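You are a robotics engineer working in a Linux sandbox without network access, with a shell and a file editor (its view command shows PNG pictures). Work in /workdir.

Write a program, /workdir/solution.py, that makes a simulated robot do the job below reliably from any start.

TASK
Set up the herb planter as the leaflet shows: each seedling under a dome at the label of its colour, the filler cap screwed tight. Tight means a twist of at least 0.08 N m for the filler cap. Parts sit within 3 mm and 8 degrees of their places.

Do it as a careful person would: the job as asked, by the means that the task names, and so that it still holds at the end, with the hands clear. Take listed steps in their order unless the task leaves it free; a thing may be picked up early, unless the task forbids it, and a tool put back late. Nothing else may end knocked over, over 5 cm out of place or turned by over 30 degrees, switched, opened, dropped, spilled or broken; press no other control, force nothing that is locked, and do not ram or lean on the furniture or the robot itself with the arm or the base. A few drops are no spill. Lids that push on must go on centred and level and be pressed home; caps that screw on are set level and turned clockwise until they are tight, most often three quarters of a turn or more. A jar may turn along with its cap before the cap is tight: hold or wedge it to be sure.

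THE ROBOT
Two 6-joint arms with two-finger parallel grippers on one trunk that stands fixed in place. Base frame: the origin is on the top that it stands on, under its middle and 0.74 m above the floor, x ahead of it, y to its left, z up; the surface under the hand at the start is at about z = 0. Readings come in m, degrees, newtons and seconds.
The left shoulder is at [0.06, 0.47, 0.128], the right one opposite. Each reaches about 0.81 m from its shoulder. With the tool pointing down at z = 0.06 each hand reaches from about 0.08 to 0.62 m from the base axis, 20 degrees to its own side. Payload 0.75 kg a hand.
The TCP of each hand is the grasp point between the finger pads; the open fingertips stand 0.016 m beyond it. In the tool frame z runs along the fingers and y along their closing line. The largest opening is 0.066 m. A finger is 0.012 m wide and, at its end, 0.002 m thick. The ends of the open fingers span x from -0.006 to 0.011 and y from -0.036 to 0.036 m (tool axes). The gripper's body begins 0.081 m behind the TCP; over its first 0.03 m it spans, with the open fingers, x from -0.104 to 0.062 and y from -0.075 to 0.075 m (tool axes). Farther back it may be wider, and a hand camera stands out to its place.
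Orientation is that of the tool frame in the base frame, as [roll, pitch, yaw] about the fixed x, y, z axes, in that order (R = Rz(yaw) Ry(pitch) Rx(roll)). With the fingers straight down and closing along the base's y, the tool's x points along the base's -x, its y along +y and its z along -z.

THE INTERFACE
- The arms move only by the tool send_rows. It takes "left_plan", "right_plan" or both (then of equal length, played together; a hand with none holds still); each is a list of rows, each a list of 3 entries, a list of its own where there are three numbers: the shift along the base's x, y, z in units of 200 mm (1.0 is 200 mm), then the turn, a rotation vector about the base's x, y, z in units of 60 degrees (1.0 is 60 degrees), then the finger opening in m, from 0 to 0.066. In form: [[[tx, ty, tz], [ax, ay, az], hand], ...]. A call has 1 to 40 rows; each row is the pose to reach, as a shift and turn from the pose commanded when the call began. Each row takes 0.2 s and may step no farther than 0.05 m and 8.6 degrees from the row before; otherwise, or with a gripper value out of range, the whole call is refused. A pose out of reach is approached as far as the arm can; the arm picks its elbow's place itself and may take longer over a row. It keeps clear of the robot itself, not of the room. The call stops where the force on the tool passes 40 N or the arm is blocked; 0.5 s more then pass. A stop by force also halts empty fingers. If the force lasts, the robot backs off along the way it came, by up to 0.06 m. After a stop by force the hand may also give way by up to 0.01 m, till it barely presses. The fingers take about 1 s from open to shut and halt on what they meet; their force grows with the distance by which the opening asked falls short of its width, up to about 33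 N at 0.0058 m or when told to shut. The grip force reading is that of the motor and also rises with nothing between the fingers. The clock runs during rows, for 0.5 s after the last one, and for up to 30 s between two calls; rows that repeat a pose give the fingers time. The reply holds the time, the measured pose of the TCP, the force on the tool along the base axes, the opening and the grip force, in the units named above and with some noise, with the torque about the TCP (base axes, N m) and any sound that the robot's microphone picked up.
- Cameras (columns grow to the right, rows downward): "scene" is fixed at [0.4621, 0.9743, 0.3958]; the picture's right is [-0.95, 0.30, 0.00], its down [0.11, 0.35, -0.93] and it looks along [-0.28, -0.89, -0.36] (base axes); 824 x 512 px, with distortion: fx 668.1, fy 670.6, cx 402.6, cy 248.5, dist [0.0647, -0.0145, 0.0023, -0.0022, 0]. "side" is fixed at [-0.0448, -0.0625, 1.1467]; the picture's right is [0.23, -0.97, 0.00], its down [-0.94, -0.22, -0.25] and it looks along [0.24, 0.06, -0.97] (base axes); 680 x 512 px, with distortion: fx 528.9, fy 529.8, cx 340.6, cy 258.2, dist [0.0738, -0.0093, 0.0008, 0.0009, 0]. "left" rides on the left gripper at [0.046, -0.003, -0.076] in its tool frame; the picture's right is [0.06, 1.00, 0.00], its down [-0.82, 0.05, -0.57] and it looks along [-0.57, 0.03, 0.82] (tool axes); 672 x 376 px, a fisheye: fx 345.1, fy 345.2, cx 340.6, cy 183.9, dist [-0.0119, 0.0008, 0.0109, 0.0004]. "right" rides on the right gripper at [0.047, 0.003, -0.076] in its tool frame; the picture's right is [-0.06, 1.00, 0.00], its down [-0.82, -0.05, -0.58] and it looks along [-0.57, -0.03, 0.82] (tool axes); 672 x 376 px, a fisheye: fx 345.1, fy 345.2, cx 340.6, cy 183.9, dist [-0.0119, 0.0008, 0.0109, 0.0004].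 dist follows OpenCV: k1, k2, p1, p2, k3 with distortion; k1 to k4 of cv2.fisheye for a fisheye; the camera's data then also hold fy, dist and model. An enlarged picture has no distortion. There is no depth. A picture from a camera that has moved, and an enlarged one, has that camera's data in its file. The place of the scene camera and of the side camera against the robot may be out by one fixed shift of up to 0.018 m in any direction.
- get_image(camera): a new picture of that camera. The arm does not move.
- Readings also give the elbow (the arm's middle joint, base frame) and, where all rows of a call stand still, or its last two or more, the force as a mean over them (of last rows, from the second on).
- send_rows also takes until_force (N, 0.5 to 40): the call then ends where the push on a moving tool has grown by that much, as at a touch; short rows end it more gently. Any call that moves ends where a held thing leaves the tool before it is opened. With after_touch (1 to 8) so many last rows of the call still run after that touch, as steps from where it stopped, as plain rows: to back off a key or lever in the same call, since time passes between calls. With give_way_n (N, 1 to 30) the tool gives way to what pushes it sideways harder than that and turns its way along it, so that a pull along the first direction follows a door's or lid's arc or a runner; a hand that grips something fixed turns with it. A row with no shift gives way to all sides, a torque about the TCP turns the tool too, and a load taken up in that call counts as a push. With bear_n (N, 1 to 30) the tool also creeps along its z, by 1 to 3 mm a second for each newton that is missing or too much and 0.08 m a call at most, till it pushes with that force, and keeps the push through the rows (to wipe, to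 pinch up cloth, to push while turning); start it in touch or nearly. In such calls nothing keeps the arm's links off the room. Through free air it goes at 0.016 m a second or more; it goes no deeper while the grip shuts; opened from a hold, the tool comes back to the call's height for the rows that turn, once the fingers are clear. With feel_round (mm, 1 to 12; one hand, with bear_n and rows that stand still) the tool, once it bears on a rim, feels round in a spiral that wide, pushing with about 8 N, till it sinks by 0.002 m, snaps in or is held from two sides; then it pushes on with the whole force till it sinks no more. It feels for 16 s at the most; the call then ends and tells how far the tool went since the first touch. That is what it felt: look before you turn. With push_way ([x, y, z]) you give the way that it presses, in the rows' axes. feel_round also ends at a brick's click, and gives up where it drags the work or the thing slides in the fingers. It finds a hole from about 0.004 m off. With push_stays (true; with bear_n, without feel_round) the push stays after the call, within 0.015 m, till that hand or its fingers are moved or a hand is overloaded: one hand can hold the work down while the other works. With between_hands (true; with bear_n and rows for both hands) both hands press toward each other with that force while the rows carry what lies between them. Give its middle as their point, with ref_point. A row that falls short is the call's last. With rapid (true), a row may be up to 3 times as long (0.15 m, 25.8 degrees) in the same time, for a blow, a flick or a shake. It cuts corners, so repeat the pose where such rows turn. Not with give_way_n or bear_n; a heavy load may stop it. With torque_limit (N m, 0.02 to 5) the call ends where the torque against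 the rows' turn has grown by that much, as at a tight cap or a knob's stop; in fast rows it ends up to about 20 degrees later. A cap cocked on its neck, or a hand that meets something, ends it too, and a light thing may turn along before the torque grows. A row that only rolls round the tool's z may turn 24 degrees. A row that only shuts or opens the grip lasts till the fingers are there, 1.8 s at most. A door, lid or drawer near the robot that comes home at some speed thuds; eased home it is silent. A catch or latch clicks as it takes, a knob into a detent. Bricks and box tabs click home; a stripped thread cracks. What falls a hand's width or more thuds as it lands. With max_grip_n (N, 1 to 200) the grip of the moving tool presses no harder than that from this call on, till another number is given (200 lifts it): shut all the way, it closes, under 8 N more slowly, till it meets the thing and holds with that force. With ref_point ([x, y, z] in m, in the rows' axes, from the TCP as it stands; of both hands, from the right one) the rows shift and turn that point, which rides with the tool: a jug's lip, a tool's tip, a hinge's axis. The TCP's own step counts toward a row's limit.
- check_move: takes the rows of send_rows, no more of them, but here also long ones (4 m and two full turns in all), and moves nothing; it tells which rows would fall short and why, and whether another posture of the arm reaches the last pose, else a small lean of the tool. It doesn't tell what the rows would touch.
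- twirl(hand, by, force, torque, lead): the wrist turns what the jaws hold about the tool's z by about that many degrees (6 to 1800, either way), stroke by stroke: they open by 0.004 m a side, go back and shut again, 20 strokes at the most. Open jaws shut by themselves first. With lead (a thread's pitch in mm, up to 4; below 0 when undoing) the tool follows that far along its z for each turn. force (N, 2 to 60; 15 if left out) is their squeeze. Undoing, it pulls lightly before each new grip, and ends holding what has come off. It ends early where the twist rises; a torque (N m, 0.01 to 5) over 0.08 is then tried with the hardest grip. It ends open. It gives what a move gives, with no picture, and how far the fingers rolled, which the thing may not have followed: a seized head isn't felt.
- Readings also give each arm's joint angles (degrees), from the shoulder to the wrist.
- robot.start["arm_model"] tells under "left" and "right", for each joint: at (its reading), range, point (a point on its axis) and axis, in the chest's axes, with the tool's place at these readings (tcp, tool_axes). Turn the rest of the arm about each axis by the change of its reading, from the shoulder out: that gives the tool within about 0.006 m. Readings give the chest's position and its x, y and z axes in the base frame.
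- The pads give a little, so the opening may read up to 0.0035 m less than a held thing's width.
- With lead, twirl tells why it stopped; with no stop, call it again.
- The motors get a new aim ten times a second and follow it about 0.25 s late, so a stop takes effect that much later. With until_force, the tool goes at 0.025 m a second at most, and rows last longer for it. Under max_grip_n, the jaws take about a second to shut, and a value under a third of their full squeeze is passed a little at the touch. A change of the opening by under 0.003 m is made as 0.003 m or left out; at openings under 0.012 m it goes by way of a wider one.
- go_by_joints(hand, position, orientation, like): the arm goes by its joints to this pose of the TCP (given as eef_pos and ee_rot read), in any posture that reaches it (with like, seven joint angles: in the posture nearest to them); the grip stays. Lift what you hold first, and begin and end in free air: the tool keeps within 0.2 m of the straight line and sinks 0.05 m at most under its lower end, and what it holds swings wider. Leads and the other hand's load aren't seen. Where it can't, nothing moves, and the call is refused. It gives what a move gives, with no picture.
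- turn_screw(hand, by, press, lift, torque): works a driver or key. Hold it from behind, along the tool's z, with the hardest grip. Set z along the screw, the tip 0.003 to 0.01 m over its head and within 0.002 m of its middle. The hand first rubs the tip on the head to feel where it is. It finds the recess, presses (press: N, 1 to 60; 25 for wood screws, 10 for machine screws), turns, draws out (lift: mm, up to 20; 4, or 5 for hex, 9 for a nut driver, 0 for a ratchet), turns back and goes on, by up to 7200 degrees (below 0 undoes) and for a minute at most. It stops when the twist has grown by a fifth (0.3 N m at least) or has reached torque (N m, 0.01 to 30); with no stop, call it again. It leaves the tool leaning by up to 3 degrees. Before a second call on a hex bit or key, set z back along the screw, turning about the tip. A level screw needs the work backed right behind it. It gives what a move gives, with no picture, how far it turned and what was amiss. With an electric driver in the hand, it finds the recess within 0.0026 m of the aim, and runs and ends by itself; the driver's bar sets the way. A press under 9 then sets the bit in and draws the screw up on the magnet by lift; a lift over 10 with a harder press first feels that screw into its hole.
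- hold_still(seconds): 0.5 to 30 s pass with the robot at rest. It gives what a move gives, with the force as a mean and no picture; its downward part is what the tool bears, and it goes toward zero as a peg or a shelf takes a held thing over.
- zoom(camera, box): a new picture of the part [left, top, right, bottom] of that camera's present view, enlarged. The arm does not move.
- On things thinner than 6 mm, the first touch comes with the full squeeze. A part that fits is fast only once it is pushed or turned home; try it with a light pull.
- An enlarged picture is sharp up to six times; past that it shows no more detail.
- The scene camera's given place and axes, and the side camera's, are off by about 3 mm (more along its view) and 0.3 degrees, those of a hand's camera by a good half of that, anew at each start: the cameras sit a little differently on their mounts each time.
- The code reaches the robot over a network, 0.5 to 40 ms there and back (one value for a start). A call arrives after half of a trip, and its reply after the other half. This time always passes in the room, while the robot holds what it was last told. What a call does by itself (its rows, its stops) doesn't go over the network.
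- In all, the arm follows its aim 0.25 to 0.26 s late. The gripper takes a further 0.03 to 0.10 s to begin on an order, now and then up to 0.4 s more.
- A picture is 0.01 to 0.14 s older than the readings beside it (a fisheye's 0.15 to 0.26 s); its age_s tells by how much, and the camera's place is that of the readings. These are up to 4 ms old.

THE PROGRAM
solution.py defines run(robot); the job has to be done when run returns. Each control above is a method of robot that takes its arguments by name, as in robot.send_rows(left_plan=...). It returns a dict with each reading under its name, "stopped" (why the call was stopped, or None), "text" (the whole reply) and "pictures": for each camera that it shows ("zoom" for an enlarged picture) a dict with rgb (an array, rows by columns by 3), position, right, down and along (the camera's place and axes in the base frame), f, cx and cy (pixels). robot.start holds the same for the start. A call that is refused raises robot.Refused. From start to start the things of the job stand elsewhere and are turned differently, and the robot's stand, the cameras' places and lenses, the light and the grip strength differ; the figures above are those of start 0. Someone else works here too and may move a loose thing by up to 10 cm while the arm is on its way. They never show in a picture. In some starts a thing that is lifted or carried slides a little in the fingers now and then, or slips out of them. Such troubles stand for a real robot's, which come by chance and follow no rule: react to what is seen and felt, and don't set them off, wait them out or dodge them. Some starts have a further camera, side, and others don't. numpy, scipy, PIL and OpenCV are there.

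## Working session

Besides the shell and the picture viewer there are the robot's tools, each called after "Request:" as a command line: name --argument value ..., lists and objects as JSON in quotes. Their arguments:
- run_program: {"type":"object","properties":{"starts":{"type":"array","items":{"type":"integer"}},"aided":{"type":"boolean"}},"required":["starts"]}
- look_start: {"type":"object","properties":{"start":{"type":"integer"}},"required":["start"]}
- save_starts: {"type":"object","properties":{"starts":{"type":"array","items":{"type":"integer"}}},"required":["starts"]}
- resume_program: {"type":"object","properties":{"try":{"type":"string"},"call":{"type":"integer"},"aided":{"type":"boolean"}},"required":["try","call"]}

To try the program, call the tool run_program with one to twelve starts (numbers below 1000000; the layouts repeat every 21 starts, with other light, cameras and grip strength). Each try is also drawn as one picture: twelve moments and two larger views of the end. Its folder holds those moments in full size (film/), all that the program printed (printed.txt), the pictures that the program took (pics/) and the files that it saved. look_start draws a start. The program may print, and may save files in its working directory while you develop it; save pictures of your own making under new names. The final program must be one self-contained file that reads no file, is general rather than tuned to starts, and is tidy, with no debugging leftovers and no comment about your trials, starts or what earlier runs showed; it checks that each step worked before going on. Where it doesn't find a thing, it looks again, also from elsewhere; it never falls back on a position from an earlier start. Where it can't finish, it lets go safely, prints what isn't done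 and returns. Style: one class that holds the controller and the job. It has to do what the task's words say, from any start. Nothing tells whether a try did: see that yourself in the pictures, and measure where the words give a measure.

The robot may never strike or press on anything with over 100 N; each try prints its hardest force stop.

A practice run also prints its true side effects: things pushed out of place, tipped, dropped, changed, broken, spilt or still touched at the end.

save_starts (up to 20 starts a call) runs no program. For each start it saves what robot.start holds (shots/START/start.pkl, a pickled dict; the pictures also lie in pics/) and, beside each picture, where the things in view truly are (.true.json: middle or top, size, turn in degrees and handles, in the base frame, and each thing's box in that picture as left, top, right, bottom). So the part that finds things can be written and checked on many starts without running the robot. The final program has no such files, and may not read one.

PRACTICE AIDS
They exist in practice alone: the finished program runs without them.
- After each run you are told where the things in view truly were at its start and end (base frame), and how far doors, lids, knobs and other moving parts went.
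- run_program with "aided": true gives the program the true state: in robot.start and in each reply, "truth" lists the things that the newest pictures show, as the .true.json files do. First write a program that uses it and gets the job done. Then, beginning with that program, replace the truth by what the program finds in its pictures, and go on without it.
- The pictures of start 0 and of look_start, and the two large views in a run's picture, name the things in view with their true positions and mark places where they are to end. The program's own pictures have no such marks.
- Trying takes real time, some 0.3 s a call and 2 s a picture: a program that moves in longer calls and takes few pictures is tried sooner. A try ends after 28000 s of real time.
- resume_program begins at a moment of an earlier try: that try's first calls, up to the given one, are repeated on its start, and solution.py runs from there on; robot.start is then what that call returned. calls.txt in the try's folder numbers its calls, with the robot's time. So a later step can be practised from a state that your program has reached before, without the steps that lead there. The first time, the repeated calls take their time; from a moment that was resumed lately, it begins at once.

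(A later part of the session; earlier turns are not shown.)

```bash
cd /workdir && cat src/g_job.py
```

```text
    # -------------------------------------------------------------- finding things

    def review(self, view, apart=()):
        """Corrects the places of the standing things in a view; tells for each whether it is seen."""
        eye, seen = self.eye(view)[:3, 3], {}
        for name in self.things():
            node, T = self.nodes[name], self.place(name)
            if name in ("leaflet", *apart) or node["parent"] in HANDS or np.linalg.norm(T[:3, 3] - eye) > 0.5:
                continue
            if self.in_sight(view, [(node["shape"], T)]):
                seen[name] = self.track(view, name)
        return seen

    def best_fit(self, view, kind, poses, leeway):
        """Of the fits of a thing near each of these poses, the best that is good enough, in a list."""
        others = self.in_sight(view, self.standing() + self.robot_shapes(view))
        fits = [fit(view, self.shapes[kind], inv(self.eye(view)) @ T, leeway, others) for T in poses]
        fits = [found for found in fits if found and found["share"] > CUES[kind][3] + 0.05 and found["shown"] > 0.55
                and found["pinned"] > 0.06 * found["length"]]
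        return sorted(fits, key=lambda found: found["share"] * found["length"])[-1:]

    def candidates(self, view, kind, level, fall=None):
        """Fits of a thing that stands at this level, or that has fallen there and is tipped by about fall degrees;
        the best one for each patch of its colour in a view."""
        model, eye = self.shapes[kind], self.eye(view)
        colour, height, width = GLASS_CUE if kind == "dome" and fall and fall > 90 else CUES[kind][:3]
        alike = [(other, T) for other, T in self.standing(["tank", "deck"] if level else [])
                 if other is SHAPES["leaflet"] or colour in other["colours"] or colour == "glass"]
        H = self.relation("table", view["hand"] + " camera")[1][3:]
        skew_view = np.sqrt(np.trace(H @ self.cov @ H.T) / 3) / DEG + 0.3
        leeway = spread((6, 6, 2 + 4 * skew_view), (skew_view, skew_view, 4 if kind in SYMMETRY else 0.01))
        if fall is not None:
            leeway = centred(spread(8, 10), model["middle"], np.eye(3))
        rests = frame(UP * level) @ resting(kind, fall, 15 if fall else 10)
        patches = carried(rests, np.array([[*model["middle"][:2], height * MM]]))[:, 0]
        known = self.in_sight(view, alike + self.robot_shapes(view))
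        for spot in cue_spots(view, eye, colour, width, patches[0, 2], known):
            poses = [moved(T, spot - patch) for T, patch in zip(rests, patches)]
            ranked = sweep(view, eye, model, poses, model["radius"] * 0.9 if width >= 20 else 0.03)
            likely = [T for score, T in ranked[:4 if len(poses) > 20 else 2] if score > 0.25]
            yield from self.best_fit(view, kind, likely, leeway)

    def search(self, view, name):
        """Looks in a view for a thing on the table, or for the planter by its deck."""
        kind = name.split()[0]
        by_deck = name == "tank" and "deck" in self.done
        sign, offset = ("deck", self.nodes["deck"]["pose"]) if by_deck else (kind, np.eye(4))
        for found in self.candidates(view, sign, offset[2, 3]):
            T = self.eye(view) @ found["pose"] @ inv(offset)
            level = frame([*T[:2, 3], 0.002 if kind in HERBS else 0], yaw=heading(T))
            inner = apply(level, SHAPES[kind]["middle"] + (SHAPES[kind]["corners"] - SHAPES[kind]["middle"]) * 0.6)
            taken = self.standing(["leaflet", *(["tray"] if kind in HERBS else HERBS if kind == "tray" else [])])
            if clearance(inner, taken + self.fixtures) < 0 or other_herb(view, found["pose"], kind):
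                continue
            turn = heading(self.place(name)) - heading(T) if name in self.nodes else 0
            alike = frame(yaw=turn - wrap(turn, 2 * np.pi / SYMMETRY.get(kind, 24)))
            level, T = level @ alike, T @ alike
            self.add(name, "table", level, spread((80, 80, 2.5 if kind in HERBS else 0.2),
                                                  (0.15, 0.15, 20 if kind in SYMMETRY else 0.01)), kind)
            self.constrain(view["hand"] + " camera", name, np.eye(6), motion(level, T), [4 * MM] * 3 + [2 * DEG] * 3)
            self.track(view, sign if by_deck else name)
            return

    def search_fallen(self, view, name):
        """Looks in a view for a part that may lie anyhow, and makes sure of it from more sides."""
        node, kind, eye = self.nodes[name], name.split()[0], self.eye(view)
        middle, last, ends = SHAPES[kind]["middle"], (node["parent"], node["pose"]), node.get("ends", [])
        leeway, former = centred(spread(8, 10), middle, np.eye(3)), apply(self.place(name), middle)
        barred = [thing for thing in self.standing() if thing[0] is SHAPES[kind] or thing[0] is SHAPES["leaflet"]]
        usual = [self.place(parent) @ pose for parent, pose in [last, *ends]]
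        fits = self.best_fit(view, kind, usual, self.nudge(name))
        fits += [found for level in (0, DECK_TOP) for fall in (0, *FALLS.get(kind, ()))
                 for found in self.candidates(view, kind, level, fall)]

        def promise(found):
            point, skin = apply(eye @ found["pose"], middle), apply(eye @ found["pose"], SHAPES[kind]["points"])
            astray = headroom(skin, self.standing(["leaflet"])) > 0.015 or not on_table(point)
            if astray or clearance(point[None], barred) < 0.01 or other_herb(view, found["pose"], kind):
                return 0
            refuted = sum(np.linalg.norm(point - other) < 0.025 for other in self.refuted)
            return found["share"] ** 3 * found["length"] * np.exp(-np.linalg.norm(point - former) / 0.3 - refuted / 2)

        if not any(map(promise, fits)):
            return
        self.add(name, "table", eye @ max(fits, key=promise)["pose"], 2 * leeway, kind)
        self.track(view, name)
        if not self.attempt(self.verify, view["hand"], name):
            self.refuted.append(apply(self.place(name), middle))
            self.add(name, *last, leeway, kind)
            raise self.lose(name)
        for parent, pose in ends:
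            if np.linalg.norm(motion(self.place(parent) @ pose, self.place(name))[:3]) < 6 * MM:
                return self.attach(name, parent)
        self.lay_to_rest(name)

    def lay_to_rest(self, name):
        """A part that is all but in a pose of rest on the table is taken to be in that pose."""
        node, level = self.nodes[name], self.place(name)[2]
        rests = np.vstack([resting(node["kind"], fall, 360) for fall in (0, *FALLS.get(node["kind"], ())[1:])])
        up, levels = level[:3], (rests[:, None] @ node["how"]["turns"])[..., 2, :].reshape(-1, 4)
        change = levels[(levels[:, :3] @ up).argmax()] - level
        if np.linalg.norm(change[:3]) < 13 * DEG and abs(change @ np.r_[node["shape"]["middle"], 1]) < 6 * MM:
            rows = np.block([[np.zeros((3, 3)), skew(up)], [up, np.zeros(3)]])
            self.constrain("table", name, rows, change, [0.3 * DEG] * 3 + [0.3 * MM])

    def verify(self, hand, name):
        """Whether a part shows well where it is thought to be from two sides, before it fails to from two."""
        model, T, seen = self.nodes[name]["shape"], self.place(name), []
        for bearing in np.arctan2(T[1, 2], T[0, 2]) + np.array([45, 135, 90, 0]) * DEG:
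            point = apply(self.place(name), model["middle"])
            self.review(self.inspect(hand, self.in_the_open(point, name), 0.26, 35 * DEG, bearing, [name]), [name])
            view = self.look(hand, point, 3 * model["radius"])
            found = self.track(view, name, self.nudge(name)) and self.measure(view, name, spread(0.4, 0.3))
            seen.append(found and (found["share"] > PROOF.get(name, 0) or None))
            if 2 in (seen.count(True), seen.count(False)):
                break
        return seen.count(True) == 2

    def in_the_open(self, point, name):
        """A point of a thing, raised till no other thing is round or over it."""
        column = point + np.outer(np.arange(15), UP * 0.01)
        covered = np.flatnonzero(clearance(column[:-1, None], self.standing([name])) < 0.01)
        return column[covered.max(initial=-1) + 1]

    def find_leaflet(self, view):
        """The leaflet stands behind the deck; its place matters only for keeping clear of it."""
        eye, model = self.eye(view), SHAPES["leaflet"]
        poses = [frame([0.55, 0, 0], yaw=yaw * DEG) for yaw in range(-102, -77, 3)]
        others = self.in_sight(view, self.standing(["leaflet"]) + self.robot_shapes(view))
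        found = fit(view, model, inv(eye) @ sweep(view, eye, model, poses, 0.18)[0][1],
                    spread((10, 8, 1), (0.5, 0.5, 2)), others)
        if found and found["length"] > max(self.nodes["leaflet"]["length"], 60) and found["share"] > CUES["leaflet"][3]:
            T = eye @ found["pose"]
            self.nodes["leaflet"].update(pose=frame([*T[:2, 3], 0], yaw=heading(T)), length=found["length"])

    def find_sleeve(self, bearing):
        """Turns the tank's frame so that its sleeve, a bright rim round a dark hole, is under the deck's small hole."""
        contrasts = []
        for side in (1, -1):
            home = seat(np.multiply(STEM_HOLE, side), 0)
            top = apply(self.place("tank") @ home, UP * 0.034)
            view = self.inspect(self.nearer_hand(top), top, 0.24, slant=15 * DEG, bearing=bearing)
            self.review(view)
            pose, ring = inv(self.eye(view)) @ self.place("tank") @ home, SHAPES["sleeve"]["edges"]["P"]
            rim, hole = [sample(view["rgb"], project(view["lens"], apply(pose, ring * [k, k, 1]))[None]).sum(-1)
                         for k in (1.12, 0.8)]
            contrasts.append(np.percentile(np.log((rim + 9) / (hole + 9)), 35))
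        if max(contrasts) > max(min(contrasts), 0) + 0.1:
            self.turn_frame("tank", np.pi * np.argmax(contrasts))
            self.add("sleeve", "tank", seat(STEM_HOLE, 0), spread((0.2, 0.2, 0.05), 0.01), "sleeve")

    def find_post(self, bearing):
        """The post stands in the middle of its stand, one way or the other."""
        top, shares = apply(self.place("stand"), UP * 0.15), []
        view = self.inspect(self.nearer_hand(top), top, 0.2, slant=30 * DEG, bearing=bearing)
        self.review(view)
        view = self.look(view["hand"], top, 0.09)
        for yaw in (0, np.pi / 2):
            self.add("post", "stand", frame([0, 0, 4 * MM], yaw=yaw), spread((0.5, 0.5, 0.3), (0.5, 0.5, 2)), "post")
            found = self.measure(view, "post", spread(0.3, 0.1))
            shares.append(found["share"] if found else np.nan)
        self.nodes["post"].update(pose=frame([0, 0, 4 * MM], yaw=np.argmax(shares) * np.pi / 2), kind=None)
        if np.max(shares) > max(np.min(shares) + 0.15, 0.6):
            self.nodes["post"]["kind"] = "post"
            self.track(view, "post")

    def read_labels(self, view):
        """The labels' colours along the deck; their lettering pales them, so they are told apart by rank."""
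        pose = inv(self.eye(view)) @ self.place("deck")
        across = np.stack(np.meshgrid(np.arange(-24, 25, 2), np.arange(-59, -47, 2), 14), -1).reshape(-1, 3)
        pixels = project(view["lens"], apply(pose, (across + np.array([[[x, 0, 0]] for x, _ in HOLES])) * MM))
        colours = np.log(sample(view["rgb"], pixels).mean(1) + 4)
        red, blue = (colours[:, [0, 2]] - colours[:, [1]]).T
        places = [red.argmin(), blue.argmax(), blue.argmin()]
        if sorted(places) == [0, 1, 2] and red.min() < -0.08 and blue.max() > 0.04 and blue.min() < -0.8:
            self.labels = [HERBS[places.index(k)] for k in range(3)]
            self.nodes["deck"]["shape"] = self.shapes["deck"] = deck_shape(self.labels)

    def missing(self):
        found = [name for name, node in self.nodes.items() if node["kind"] and node.get("length", 1)]
        found += ["labels"] * bool(self.labels)
        return [name for name in ("deck", "labels", "tank", "leaflet", *LOOSE, "sleeve", "post") if name not in found]

    def take_in(self, view, wanted=("deck", "tank", *LOOSE)):
        """Learns all that a view tells about the things that are known and those that are missing."""
        self.review(view)
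        for name in wanted:
            if name in self.missing() and (name == "deck" or "deck" in self.nodes):
                self.search(view, name)
        if "deck" in self.things() and not self.labels:
            self.read_labels(view)

    def survey(self):
        """Finds every part; the views of the planter, from several sides, also show the arms' errors. Till the
        leaflet is seen, the ground behind the planter is kept clear for it."""
        self.add("leaflet", "table", frame([0.5, 0, 0], yaw=-np.pi / 2), spread(0.01, 0.01), "leaflet")
        self.nodes["leaflet"]["length"] = 0
        for hand in HANDS:
            self.attempt(self.park, hand)
        for hand in HANDS:
            for x, y, distance, slant, bearing in SURVEY:
                point = (x, y * SIDE[hand], 0.03 if y else 0.01)
                view = self.attempt(self.inspect, hand, point, distance, slant * DEG, bearing * SIDE[hand] * DEG)
                if view and y:
                    self.take_in(view)
                elif view:
                    self.find_tips(view)
                    self.take_in(view, ["deck", "tank"])
                    if x > 0.4 and "deck" in self.things():
                        self.find_leaflet(view)
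            self.attempt(self.park, hand)

    def lose(self, name):
        """Notes that a thing, with what rides on it, is not where it was thought to be."""
        if name in self.done and self.loose(name):
            self.done.remove(name)
        self.nodes[name]["kind"] = None
        self.gone.discard(name)
        return RuntimeError(f"the {name} is not where it was")

    def look_again(self, view, name):
        """Tries whether a lost thing shows near its old place after all, by itself or by what rides on it."""
        self.nodes[name]["kind"] = name.split()[0]
        self.loosen(name, 6 * SHOVE)
        if not self.track(view, "deck" if name == "tank" and "deck" in self.done else name):
            self.lose(name)

    def look_for(self, name, tries):
        """One look for a missing thing: from some side where it was last, or at some part of the table."""
        bearing, known = tries * 50 * DEG, "deck" if name == "labels" else name
        handled = "ends" in self.nodes.get(name, {})
        if dict(labels="deck", sleeve="tank", post="stand").get(name) in self.missing():
            return
        if name == "leaflet":
            point = (0.43, 0.06 * np.sin(2 * tries + 1), 0.01)
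            return self.find_leaflet(self.inspect(self.nearer_hand(point), point, 0.4, 25 * DEG, np.sin(bearing) / 2))
        if name == "sleeve" and name not in self.nodes:
            return self.find_sleeve(bearing)
        if name == "post" and not handled:
< truncated lines 241-378 >
...ng + np.pi / 2) or sure
        if parent != "table" and self.doubt(parent, name)[0] > 1.3 * how["slack"]:
            raise RuntimeError(f"the {name} cannot be lined up with its seat")
        self.hover(hand, name, parent, moved(home, UP * (entry + 0.003)), how["slack"] / 2, 1.5 * MM)

    def wiggle(self, hand, name, parent, pose, size):
        """Presses the held part toward a pose while circling round it and twisting."""
        how, turn = self.nodes[name]["how"], np.linspace(0, 4 * np.pi, 21)
        poses = [pose @ frame(swell * how["slack"] * np.array([np.cos(a), np.sin(a), 0]),
                              yaw=swell * how["twist"] * np.sin(1.5 * a))
                 for a, swell in zip(turn, size * np.sqrt(np.abs(np.sin(turn / 4))))]
        self.follow(hand, self.posture(hand, self.tool_for(name, parent, np.array(poses))), free=False)

    def lower(self, hand, name, parent, home):
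        """Lowers the held part step by step, working it about where it hangs back; True if it gets home."""
        entry = 0 if parent == "table" else self.nodes[name]["how"]["entry"]
        for height in np.linspace(entry + 0.003, -0.003, int(entry / 0.009 + 2.6))[1:]:
            self.steer(hand, self.tool_for(name, parent, moved(home, UP * height)), free=False)
            for size in (0.9, 1.8, 0):
                behind = motion(self.place(parent) @ home, self.place(name))[2] - max(height, -0.001)
                if behind < (0.0038 if height > 0 else 0.0025) or not size or not entry:
                    break
                self.wiggle(hand, name, parent, moved(home, UP * height), size)
            if behind > 0.005:
                return False
        return True

    def put(self, hand, name, parent, home, careful=False):
        """Sets the held part down at frame home in its parent's axes."""
        node, how = self.nodes[name], self.nodes[name]["how"]
        cost, turn = self.grip_costs(hand, name, (self.place(parent) @ home)[None], True)
        if not np.isfinite(cost[0, 0]):
            raise RuntimeError(f"the {name} cannot be set down from this grip")
        self.turn_frame(name, -heading(how["turns"][turn[0, 0]]))
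        node["ends"][1:] = [(parent, home)]
        self.bring_over(hand, name, parent, home, careful)
        if not self.lower(hand, name, parent, home):
            self.steer(hand, self.tool_for(name, parent, moved(home, UP * how["rise"])), free=False)
            raise RuntimeError(f"the {name} does not go home")
        self.let_go(hand, name, parent, home)

    def let_go(self, hand, name, parent, home):
        """Leaves the held part at frame home in its parent's axes."""
        node = self.nodes[name]
        self.grip(hand, node["grip"]["opening"])
        self.arms[hand]["holds"] = None
        if parent == "table":
            cov = centred(spread((2, 2, 0.2), (0.15, 0.15, 1.5)), (0, 0, 0), home[:3, :3].T)
            self.add(name, parent, home, cov, node["kind"])
        else:
            self.attach(name, parent)
            self.loosen(name, spread((1, 1, 2), (2, 2, 1 if node["kind"] in SYMMETRY else 0.01)))
            play = [0.8 * MM, 0.8 * MM, 2 * MM] + [1 * DEG] * 3
            self.constrain(parent, name, np.eye(6), motion(node["pose"], home), play)
            self.loosen(self.root(parent), SHOVE / 40)
            if parent == "post":
                self.loosen(parent, SWAY)
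        self.withdraw(hand, name)

    def withdraw(self, hand, name):
        """Lifts the open hand off a part and looks how that stands."""
        self.steer(hand, self.well_above(name, self.place(hand), self.arms[hand]["opening"]))
        self.grip(hand, WIDE_OPEN)
        view, top = self.look(hand), apply(self.place(name), UP * self.nodes[name]["shape"]["high"][2])
        self.review(view, [name])
        if not (self.track(view, name, self.nudge(name))
                or self.track(self.look(hand, top, 0.07), name, self.nudge(name))):
            raise self.lose(name)

    def put_aside(self, hand, margin=0.02):
        """Sets what a hand holds down on a free spot of the table."""
        name = self.arms[hand]["holds"]
        spots = self.free_spots(name, margin)
        cost = self.grip_costs(hand, name, spots, False)[0][:, 0]
        spots = spots[np.argsort(cost + 3 * np.linalg.norm(spots[:, :3, 3] - self.place(name)[:3, 3], axis=1))[:40]]
        cost = self.grip_costs(hand, name, spots, True)[0][:, 0]
        if not np.isfinite(cost.min()):
            raise RuntimeError(f"no spot to put the {name} down")
        self.put(hand, name, "table", spots[cost.argmin()])

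    def clear_round(self, name):
        """Moves the nearest of the parts that stand close by another out of the way."""
        parts = [other for other in self.things() if other != name and self.nodes[other]["how"]
                 and self.nodes[other]["parent"] == "table"]
        room = gaps(apply(self.place(name), self.nodes[name]["shape"]["points"]),
                    [(self.nodes[other]["shape"], self.place(other)) for other in parts])
        for gap, other in sorted(zip(room, parts)):
            if gap < 0.035 and np.isfinite((way := self.plan(other, self.place(other)))["cost"]):
                self.pick(way["hand"], other, way["grip"])
                return self.put_aside(way["hand"], 0.039)

    def dropped(self, hand):
        """Notes that a part has left the fingers; it is sought first where it came from or was to go, if it was
        over one of these, or else on the table below."""
        name, self.arms[hand]["holds"] = self.arms[hand]["holds"], None
        node, T = self.nodes[name], self.place(name)
        near = [(parent, pose) for parent, pose in node["ends"]
                if np.linalg.norm((self.place(parent) @ pose - T)[:2, 3]) < 0.012]
        parent, pose = (near or [("table", frame([*T[:2, 3], 0], yaw=heading(T)))])[0]
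        cov = spread((2, 2, 1), (0.5, 0.5, 2 if node["kind"] in SYMMETRY else 0.01))
        self.add(name, parent, pose, cov, node["kind"])
        self.lose(name)

    def recover(self):
        """Brings both hands into free air after a step went wrong; a part that is all but seated is left there."""
        for hand, arm in self.arms.items():
            if name := arm["holds"]:
                self.grip(hand, 0)
                parent, home = self.nodes[name]["ends"][-1]
                off = motion(self.place(parent) @ home, self.place(name))
                if arm["width"] < self.nodes[name]["grip"]["width"] - 0.005:
                    self.dropped(hand)
                elif np.linalg.norm(off[:2]) < 3 * MM and abs(off[2]) < 7 * MM:
                    self.let_go(hand, name, parent, home)
            if not arm["holds"] and arm["opening"] == 0:
                self.grip(hand, min(arm["width"] + 0.02, WIDE_OPEN))
            if self.room(hand, arm["q"]).min() < 0.012:
                self.steer(hand, moved(self.place(hand), UP * 0.04), free=False)

    def attempt(self, action, *arguments):
        """Does something; if that goes wrong, tells why, gets clear and returns None."""
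        try:
            return action(*arguments)
        except (RuntimeError, ValueError) as trouble:
            self.tell(trouble)
        for arm in self.arms.values():
            arm["mishaps"].append(arm["tool"])
        for _ in range(3):
            try:
                return self.recover()
            except (RuntimeError, ValueError) as trouble:
                self.tell(trouble)

    def tell(self, trouble):
        if str(trouble) != self.trouble:
            print(trouble)
        self.trouble = str(trouble)

    # -------------------------------------------------------------- the job

    def steps(self):
        """Each part with what it goes on and its frame there, in the leaflet's order."""
        yield "float", "tank", seat(STEM_HOLE, 8)
        yield "deck", "tank", seat((0, 0), 64)
        yield "cap", "deck", seat(NECK, 18.5)
        for k in range(3):
            yield f"cup {k + 1}", "deck", seat(HOLES[k], -22)
        for k in range(3):
            yield (self.labels or HERBS)[k], f"cup {k + 1}", seat((0, 0), 4)
        for k in range(3):
            yield f"dome {k + 1}", f"cup {k + 1}", seat((0, 0), 39)
        yield "post", "deck", seat(SOCKET, 15)
        yield "hood", "post", seat((0, 0), 134)

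    def seated(self, name, parent, home):
        if name not in self.things() or self.nodes[name]["parent"] != parent:
            return False
        pose, corners = self.nodes[name]["pose"], self.nodes[name]["shape"]["corners"]
        off, proud = motion(home, pose), (apply(pose, corners) - apply(home, corners))[:, 2].max()
        turn = np.linalg.norm(off[3:]) if name in SYMMETRY else tilt(pose)
        return np.linalg.norm([*off[:2], max(off[2], 0)]) < 2.6 * MM and proud < 2.9 * MM and turn < 5 * DEG

    def install(self, name, parent, home, tries):
        """Takes a part to its seat, or to a spot on the table from where that can be reached."""
        goal = self.place(parent) @ home
        for hand in HANDS:
            held = self.arms[hand]["holds"]
            if held == name and tries % 5 and np.isfinite(self.grip_costs(hand, name, goal[None], True)[0][0, 0]):
                return self.put(hand, name, parent, home, careful=True)
            if held:
                return self.put_aside(hand)
        way = self.plan(name, goal)
        if not np.isfinite(way["cost"]):
            self.clear_round(name)
            self.lose(name)
            self.searches.pop(name, None)
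            raise RuntimeError(f"no way to bring the {name} to its place")
        self.pick(way["hand"], name, way["grip"])
        self.put(way["hand"], name, *((parent, home) if way["spot"] is None else ("table", way["spot"])))

    def plan_stroke(self):
        """The hand, and its frame on the cap, from which it can turn farthest clockwise; with that angle."""
        yaws = -np.arange(72) * 10 * DEG
        holds = joint(2, yaws) @ frame([0, 0, 0.02], tool_axes(0))
        options = []
        for hand in HANDS:
            q = self.posture(hand, self.place("cap") @ holds)
            others = self.standing(["cap", "deck", "tank"]) + self.fixtures
            room = headroom(carried(self.place("cap") @ holds, hand_points(0.05)), others)
            cost = strain(q) + crowding(room, 5 * MM, 20 * MM) + self.shyness(hand, q)
            for first in range(36):
                able = (cost[first:] < 1.5) & (q[first:, 5] >= q[first, 5]) & (yaws[first] - yaws[first:] < 5.5)
                count = np.argmin(able)
                options.append((min(count, 25) - 10 * cost[first], hand, holds[first], (count - 1) * 10 * DEG))
        return max(options, key=lambda option: option[0])[1:]

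    def cap_is_down(self):
        return self.nodes["cap"]["pose"][2, 3] < 15.6 * MM

    def twist(self, hand, angle):
        """Turns the gripped cap by up to that angle. True if it stands the twist twice at one place, or if it is
        down on the deck already and the fingers slide on it."""
        arm, stop = self.arms[hand], -np.inf
        start, width = arm["q"], arm["width"]
        sink = self.posture(hand, moved(self.place(hand), -UP * MM)) - start

        def turn(further, **options):
            """Rolls the hand on by these angles, pressing a little and following the thread."""
            turns = arm["q"][5] - start[5] + np.array(further)[:, None] * DEG
            path = start + sink * (1 + CAP_PITCH * turns / (2 * np.pi)) + turns * np.eye(6)[5]
            return self.follow(hand, path, free=False, **options)["stopped"]

        for _ in range(16):
            turned, sliding = arm["q"][5] - start[5], arm["width"] < width - 2 * MM
            if self.cap_is_down() and (sliding or turned > 120 * DEG):
                return True
            if sliding or angle - turned < 9 * DEG:
                break
            if not turn(np.arange(3, min(52, (angle - turned) / DEG), 3), torque_limit=TIGHT):
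                turn([-1.5])
            elif arm["q"][5] - stop > 8 * DEG:
                stop = arm["q"][5]
            else:
                turn([-1.5])
                turn(np.arange(2, 13, 2), torque_limit=1.6 * TIGHT)
                return True
        return False

    def screw_cap(self):
        """One stroke on the cap; True if it is then tight."""
        hand, hold, angle = self.plan_stroke()
        if angle < 30 * DEG:
            raise RuntimeError("no room to turn the cap")
        grip = dict(HANDLING["cap"]["grips"][0], hold=hold)
        self.close_on(hand, "cap", grip)
        self.loosen("cap", spread((0.5, 0.5, 2), (1, 1, 0.01)))
        self.loosen("tank", SHOVE / 4)
        tight = self.twist(hand, angle)
        self.grip(hand, grip["opening"])
        self.withdraw(hand, "cap")
        return tight and self.cap_is_down()

    def work_on(self, name, parent, home, tries):
        """One try at a step; True once it is done."""
        self.find_missing([name, parent] + ["sleeve"] * (name == "float"))
        if not self.seated(name, parent, home):
            self.install(name, parent, home, tries)
        if not self.seated(name, parent, home):
            return False
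        if name == "cap":
            return self.screw_cap()
        self.constrain(parent, name, np.eye(6)[2:3], motion(self.nodes[name]["pose"], home)[2:3], [0.3 * MM])
        return True

    def finish(self, name, parent, home):
        """Works at one step till it is done, making good what goes wrong; False if it cannot be done."""
        self.refuted.clear()
        for arm in self.arms.values():
            arm["mishaps"].clear()
        if any(self.attempt(self.work_on, name, parent, home, tries) for tries in range(14)):
            self.done.append(name)
        return name in self.done

    def remaining(self):
        return [(name, parent, home) for name, parent, home in self.steps() if name not in self.done]

    def look_over(self, hand):
        """Looks at the finished planter; a part that has left its place is to be done again."""
        self.make_way(hand)
        self.review(self.inspect(hand, apply(self.place("deck"), UP * 0.06), 0.34, 45 * DEG, about=self.things()))
        for name in self.gone & set(self.done):
            self.tell(self.lose(name))

    def run(self):
        self.survey()
        for _ in range(2 * len(self.remaining())):
            if not self.remaining():
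                for hand in HANDS:
                    self.attempt(self.look_over, hand)
            if not self.remaining() or not self.finish(*self.remaining()[0]):
                break
        for hand in HANDS * 3:
            if self.arms[hand]["holds"]:
                self.attempt(self.put_aside, hand)
        for hand in HANDS:
            self.attempt(self.make_way, hand)
        left = [name for name, _, _ in self.remaining()]
        print("Not done: " + ", ".join(left) if left else "The planter is set up.")


def run(robot):
    Planter(robot).run()
```

```bash
cd /workdir && sed -n 238,382p src/g_job.py
```

```text
        if name == "sleeve" and name not in self.nodes:
            return self.find_sleeve(bearing)
        if name == "post" and not handled:
            return self.find_post(bearing)
        near = known in self.nodes and tries < 6
        point = apply(self.place(known), SHAPES[known.split()[0]]["middle"]) if near else GRID[tries % len(GRID)]
        point = self.in_the_open(point, known)
        view = self.inspect(self.nearer_hand(point), point, 0.28 + 0.08 * (tries % 2), bearing=bearing, about=[known])
        if near and name in self.nodes and not handled:
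            self.look_again(view, name)
        if name in self.missing() and name in self.nodes and name.split()[0] in HANDLING and (handled or tries > 2):
            self.search_fallen(view, name)
        if name in self.missing():
            self.take_in(view)

    def find_missing(self, needed):
        """Looks for all that is missing, each thing for a while; it cannot go on without those that are needed."""
        for name in list(self.gone):
            self.lose(name)
        self.searches = {name: count for name, count in self.searches.items() if name in self.missing()}
        while wanted := [name for name in self.missing() if self.searches.get(name, 0) < len(GRID) + 6]:
            self.floor, tries = SAFE_HEIGHT, self.searches.get(wanted[0], 0)
            self.searches[wanted[0]] = tries + 1
            self.attempt(self.look_for, wanted[0], tries)
        self.floor = 0.0
        for name in {"deck", "labels", "tank", *needed} & set(self.missing()):
            raise RuntimeError(f"the {name} cannot be found")

    def confirm_site(self, view, seat_name, apart=()):
        """Whether the planter, with this seat on it, still stands where it did; None if the view does not tell."""
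        for leeway, play in ((SHOVE / 400, 0), (SHOVE / 10, 3), (SHOVE, 6)):
            self.loosen("tank", leeway)
            self.loosen(view["hand"], np.diag(np.r_[np.zeros(12), play * JOINT_ERROR[12:]] ** 2))
            seen = [result for name, result in self.review(view, apart).items() if name in ("tank", "deck", seat_name)]
            if True in seen or False not in seen:
                return True in seen or None
        return False

    def confirm(self, view, name):
        """Makes sure of a part's place in a close view, and first of the planter's if it is on that."""
        on_planter = self.root(name) == "tank"
        if on_planter and self.confirm_site(view, self.nodes[name]["parent"], [name]) is False:
            raise self.lose("tank")
        if not self.track(view, name, self.nudge(name)):
            if self.root(name) == "stand":
                self.lose("stand")
            raise self.lose(name)
        if not on_planter:
            self.review(view, [name])

    # -------------------------------------------------------------- handling

    def above(self, name, tool, height):
        """The tool's frame, lifted till the fingertips are that far over a part's top."""
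        top = apply(self.place(name), self.nodes[name]["shape"]["corners"])[:, 2].max()
        return moved(tool, UP * (top + height - apply(tool, FINGERTIP)[2]))

    def well_above(self, name, tool, opening):
        """The tool's frame, lifted off a part till the fingers can go between this opening and their widest."""
        tools = np.array([self.above(name, tool, height) for height in np.arange(0.022, 0.12, 0.008)])
        swept = np.vstack([hand_points(width) for width in np.linspace(opening, WIDE_OPEN, 4)])
        return tools[np.minimum(clearance(carried(tools, swept), self.bulk(name)), 4 * MM).argmax()]

    def close_on(self, hand, name, grip):
        """Comes down on a part and takes this grip on it."""
        arm, hold, planned = self.arms[hand], grip["hold"], self.place(name)
        self.make_way(hand)
        arm["opening"] = WIDE_OPEN
        self.travel(hand, self.posture(hand, self.well_above(name, planned @ hold, grip["opening"])))
        self.confirm(self.look(hand), name)
        if np.linalg.norm(motion(planned, self.place(name))[:3]) > 0.012:
            raise RuntimeError(f"the {name} was moved")
        self.grip(hand, grip["opening"])
        self.settle(hand, self.above(name, self.place(name) @ hold, 0.005), 3 * MM, 3 * MM, FINGERTIP)
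        self.confirm(self.look(hand), name)
        missing = self.settle(hand, self.place(name) @ hold, 1.2 * MM, 0.9 * MM, FINGERTIP, free=False)
        if np.linalg.norm(missing) > 3 * MM:
            raise RuntimeError(f"the fingers met something at the {name}")
        self.grip(hand, 0, max_grip_n=self.nodes[name]["how"]["force"])
        if not -0.005 < arm["width"] - grip["width"] < 0.002:
            raise RuntimeError(f"the {name} is not in the grip")

    def pick(self, hand, name, grip):
        """Grips a part and lifts it free."""
        node = self.nodes[name]
        self.close_on(hand, name, grip)
        node.update(grip=grip, ends=[(node["parent"], node["pose"])])
        self.attach(name, hand)
        self.arms[hand]["holds"] = name
        self.loosen(name, spread((0.6, 2, 0.4), (1.5, 1.5, 2 if node["kind"] in SYMMETRY else 0.01)))
        closing = node["pose"][1, :3]
        rows = [np.r_[closing, np.cross(grip["point"], closing)], np.r_[0, 0, 0, np.cross(UP, closing)]]
        offsets = [-apply(node["pose"], grip["point"])[1], -closing[2]]
        if node["kind"] in SYMMETRY:
            across = np.eye(3)[np.abs(closing[:2]).argmin()]
            rows, offsets = rows + [np.r_[0, 0, 0, np.cross(across, closing)]], offsets + [-closing @ across]
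        self.constrain(hand, name, rows, offsets, [0.4 * MM, 1 * DEG, 0.7 * DEG][:len(rows)])
        self.steer(hand, moved(self.place(hand), UP * node["how"]["rise"]))

    def line_up(self, view, name, parent):
        """Corrects a held part's place in the fingers and that of its seat: True if both are seen, False if the
        seat is not where it should show, and else None."""
        if parent == "table":
            self.review(view)
        site = parent == "table" or self.confirm_site(view, parent)
        held = self.track(view, name, self.slip(name))
        return site and (held or None)

    def watch(self, hand, name, parent, bearing=None):
        """Lets the other hand look at a held part and its seat from the side; tells whether both are seen."""
        foot = self.place(name)[:3, 3]
        seen = self.line_up(self.inspect(OTHER[hand], foot, 0.2, 55 * DEG, bearing, [name, parent]), name, parent)
        if seen is False:
            raise self.lose("tank")
        return self.line_up(self.look(OTHER[hand], foot, 0.11), name, parent) or seen

    def tool_for(self, name, parent, pose):
        """The tool's frame that brings the held part to a pose in its parent's axes."""
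        return self.place(parent) @ pose @ inv(self.nodes[name]["pose"])

    def hover(self, hand, name, parent, pose, sideways, upward):
        """Holds a part with its foot that near a pose in its parent's axes."""
        self.settle(hand, self.tool_for(name, parent, pose), sideways, upward, self.nodes[name]["pose"][:3, 3])

    def bring_over(self, hand, name, parent, home, careful):
        """Brings the held part right over its seat, looking with both hands till its place there is sure."""
        how = self.nodes[name]["how"]
        entry = 0 if parent == "table" else how["entry"]
        self.make_way(hand)
        self.travel(hand, self.posture(hand, self.tool_for(name, parent, moved(home, UP * how["rise"]))))
        self.loosen(name, self.slip(name) / (6 if careful else 30))
        if self.line_up(self.look(hand), name, parent) is False:
            self.watch(hand, name, parent)
            self.make_way(hand)
        self.hover(hand, name, parent, moved(home, UP * (entry + 0.009)), 3 * MM, 3 * MM)
        sure = self.line_up(self.look(hand), name, parent) and not careful
        for looks in range(3 if parent != "table" else int(name == "post")):
            doubt, bearing = self.doubt(parent, name)
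            if sure and doubt < how["slack"] * (0.4, 0.55, 0.7)[looks]:
                break
            sure = self.watch(hand, name, parent, bearing + np.pi / 2) or sure
        if parent != "table" and self.doubt(parent, name)[0] > 1.3 * how["slack"]:
            raise RuntimeError(f"the {name} cannot be lined up with its seat")
        self.hover(hand, name, parent, moved(home, UP * (entry + 0.003)), how["slack"] / 2, 1.5 * MM)
```

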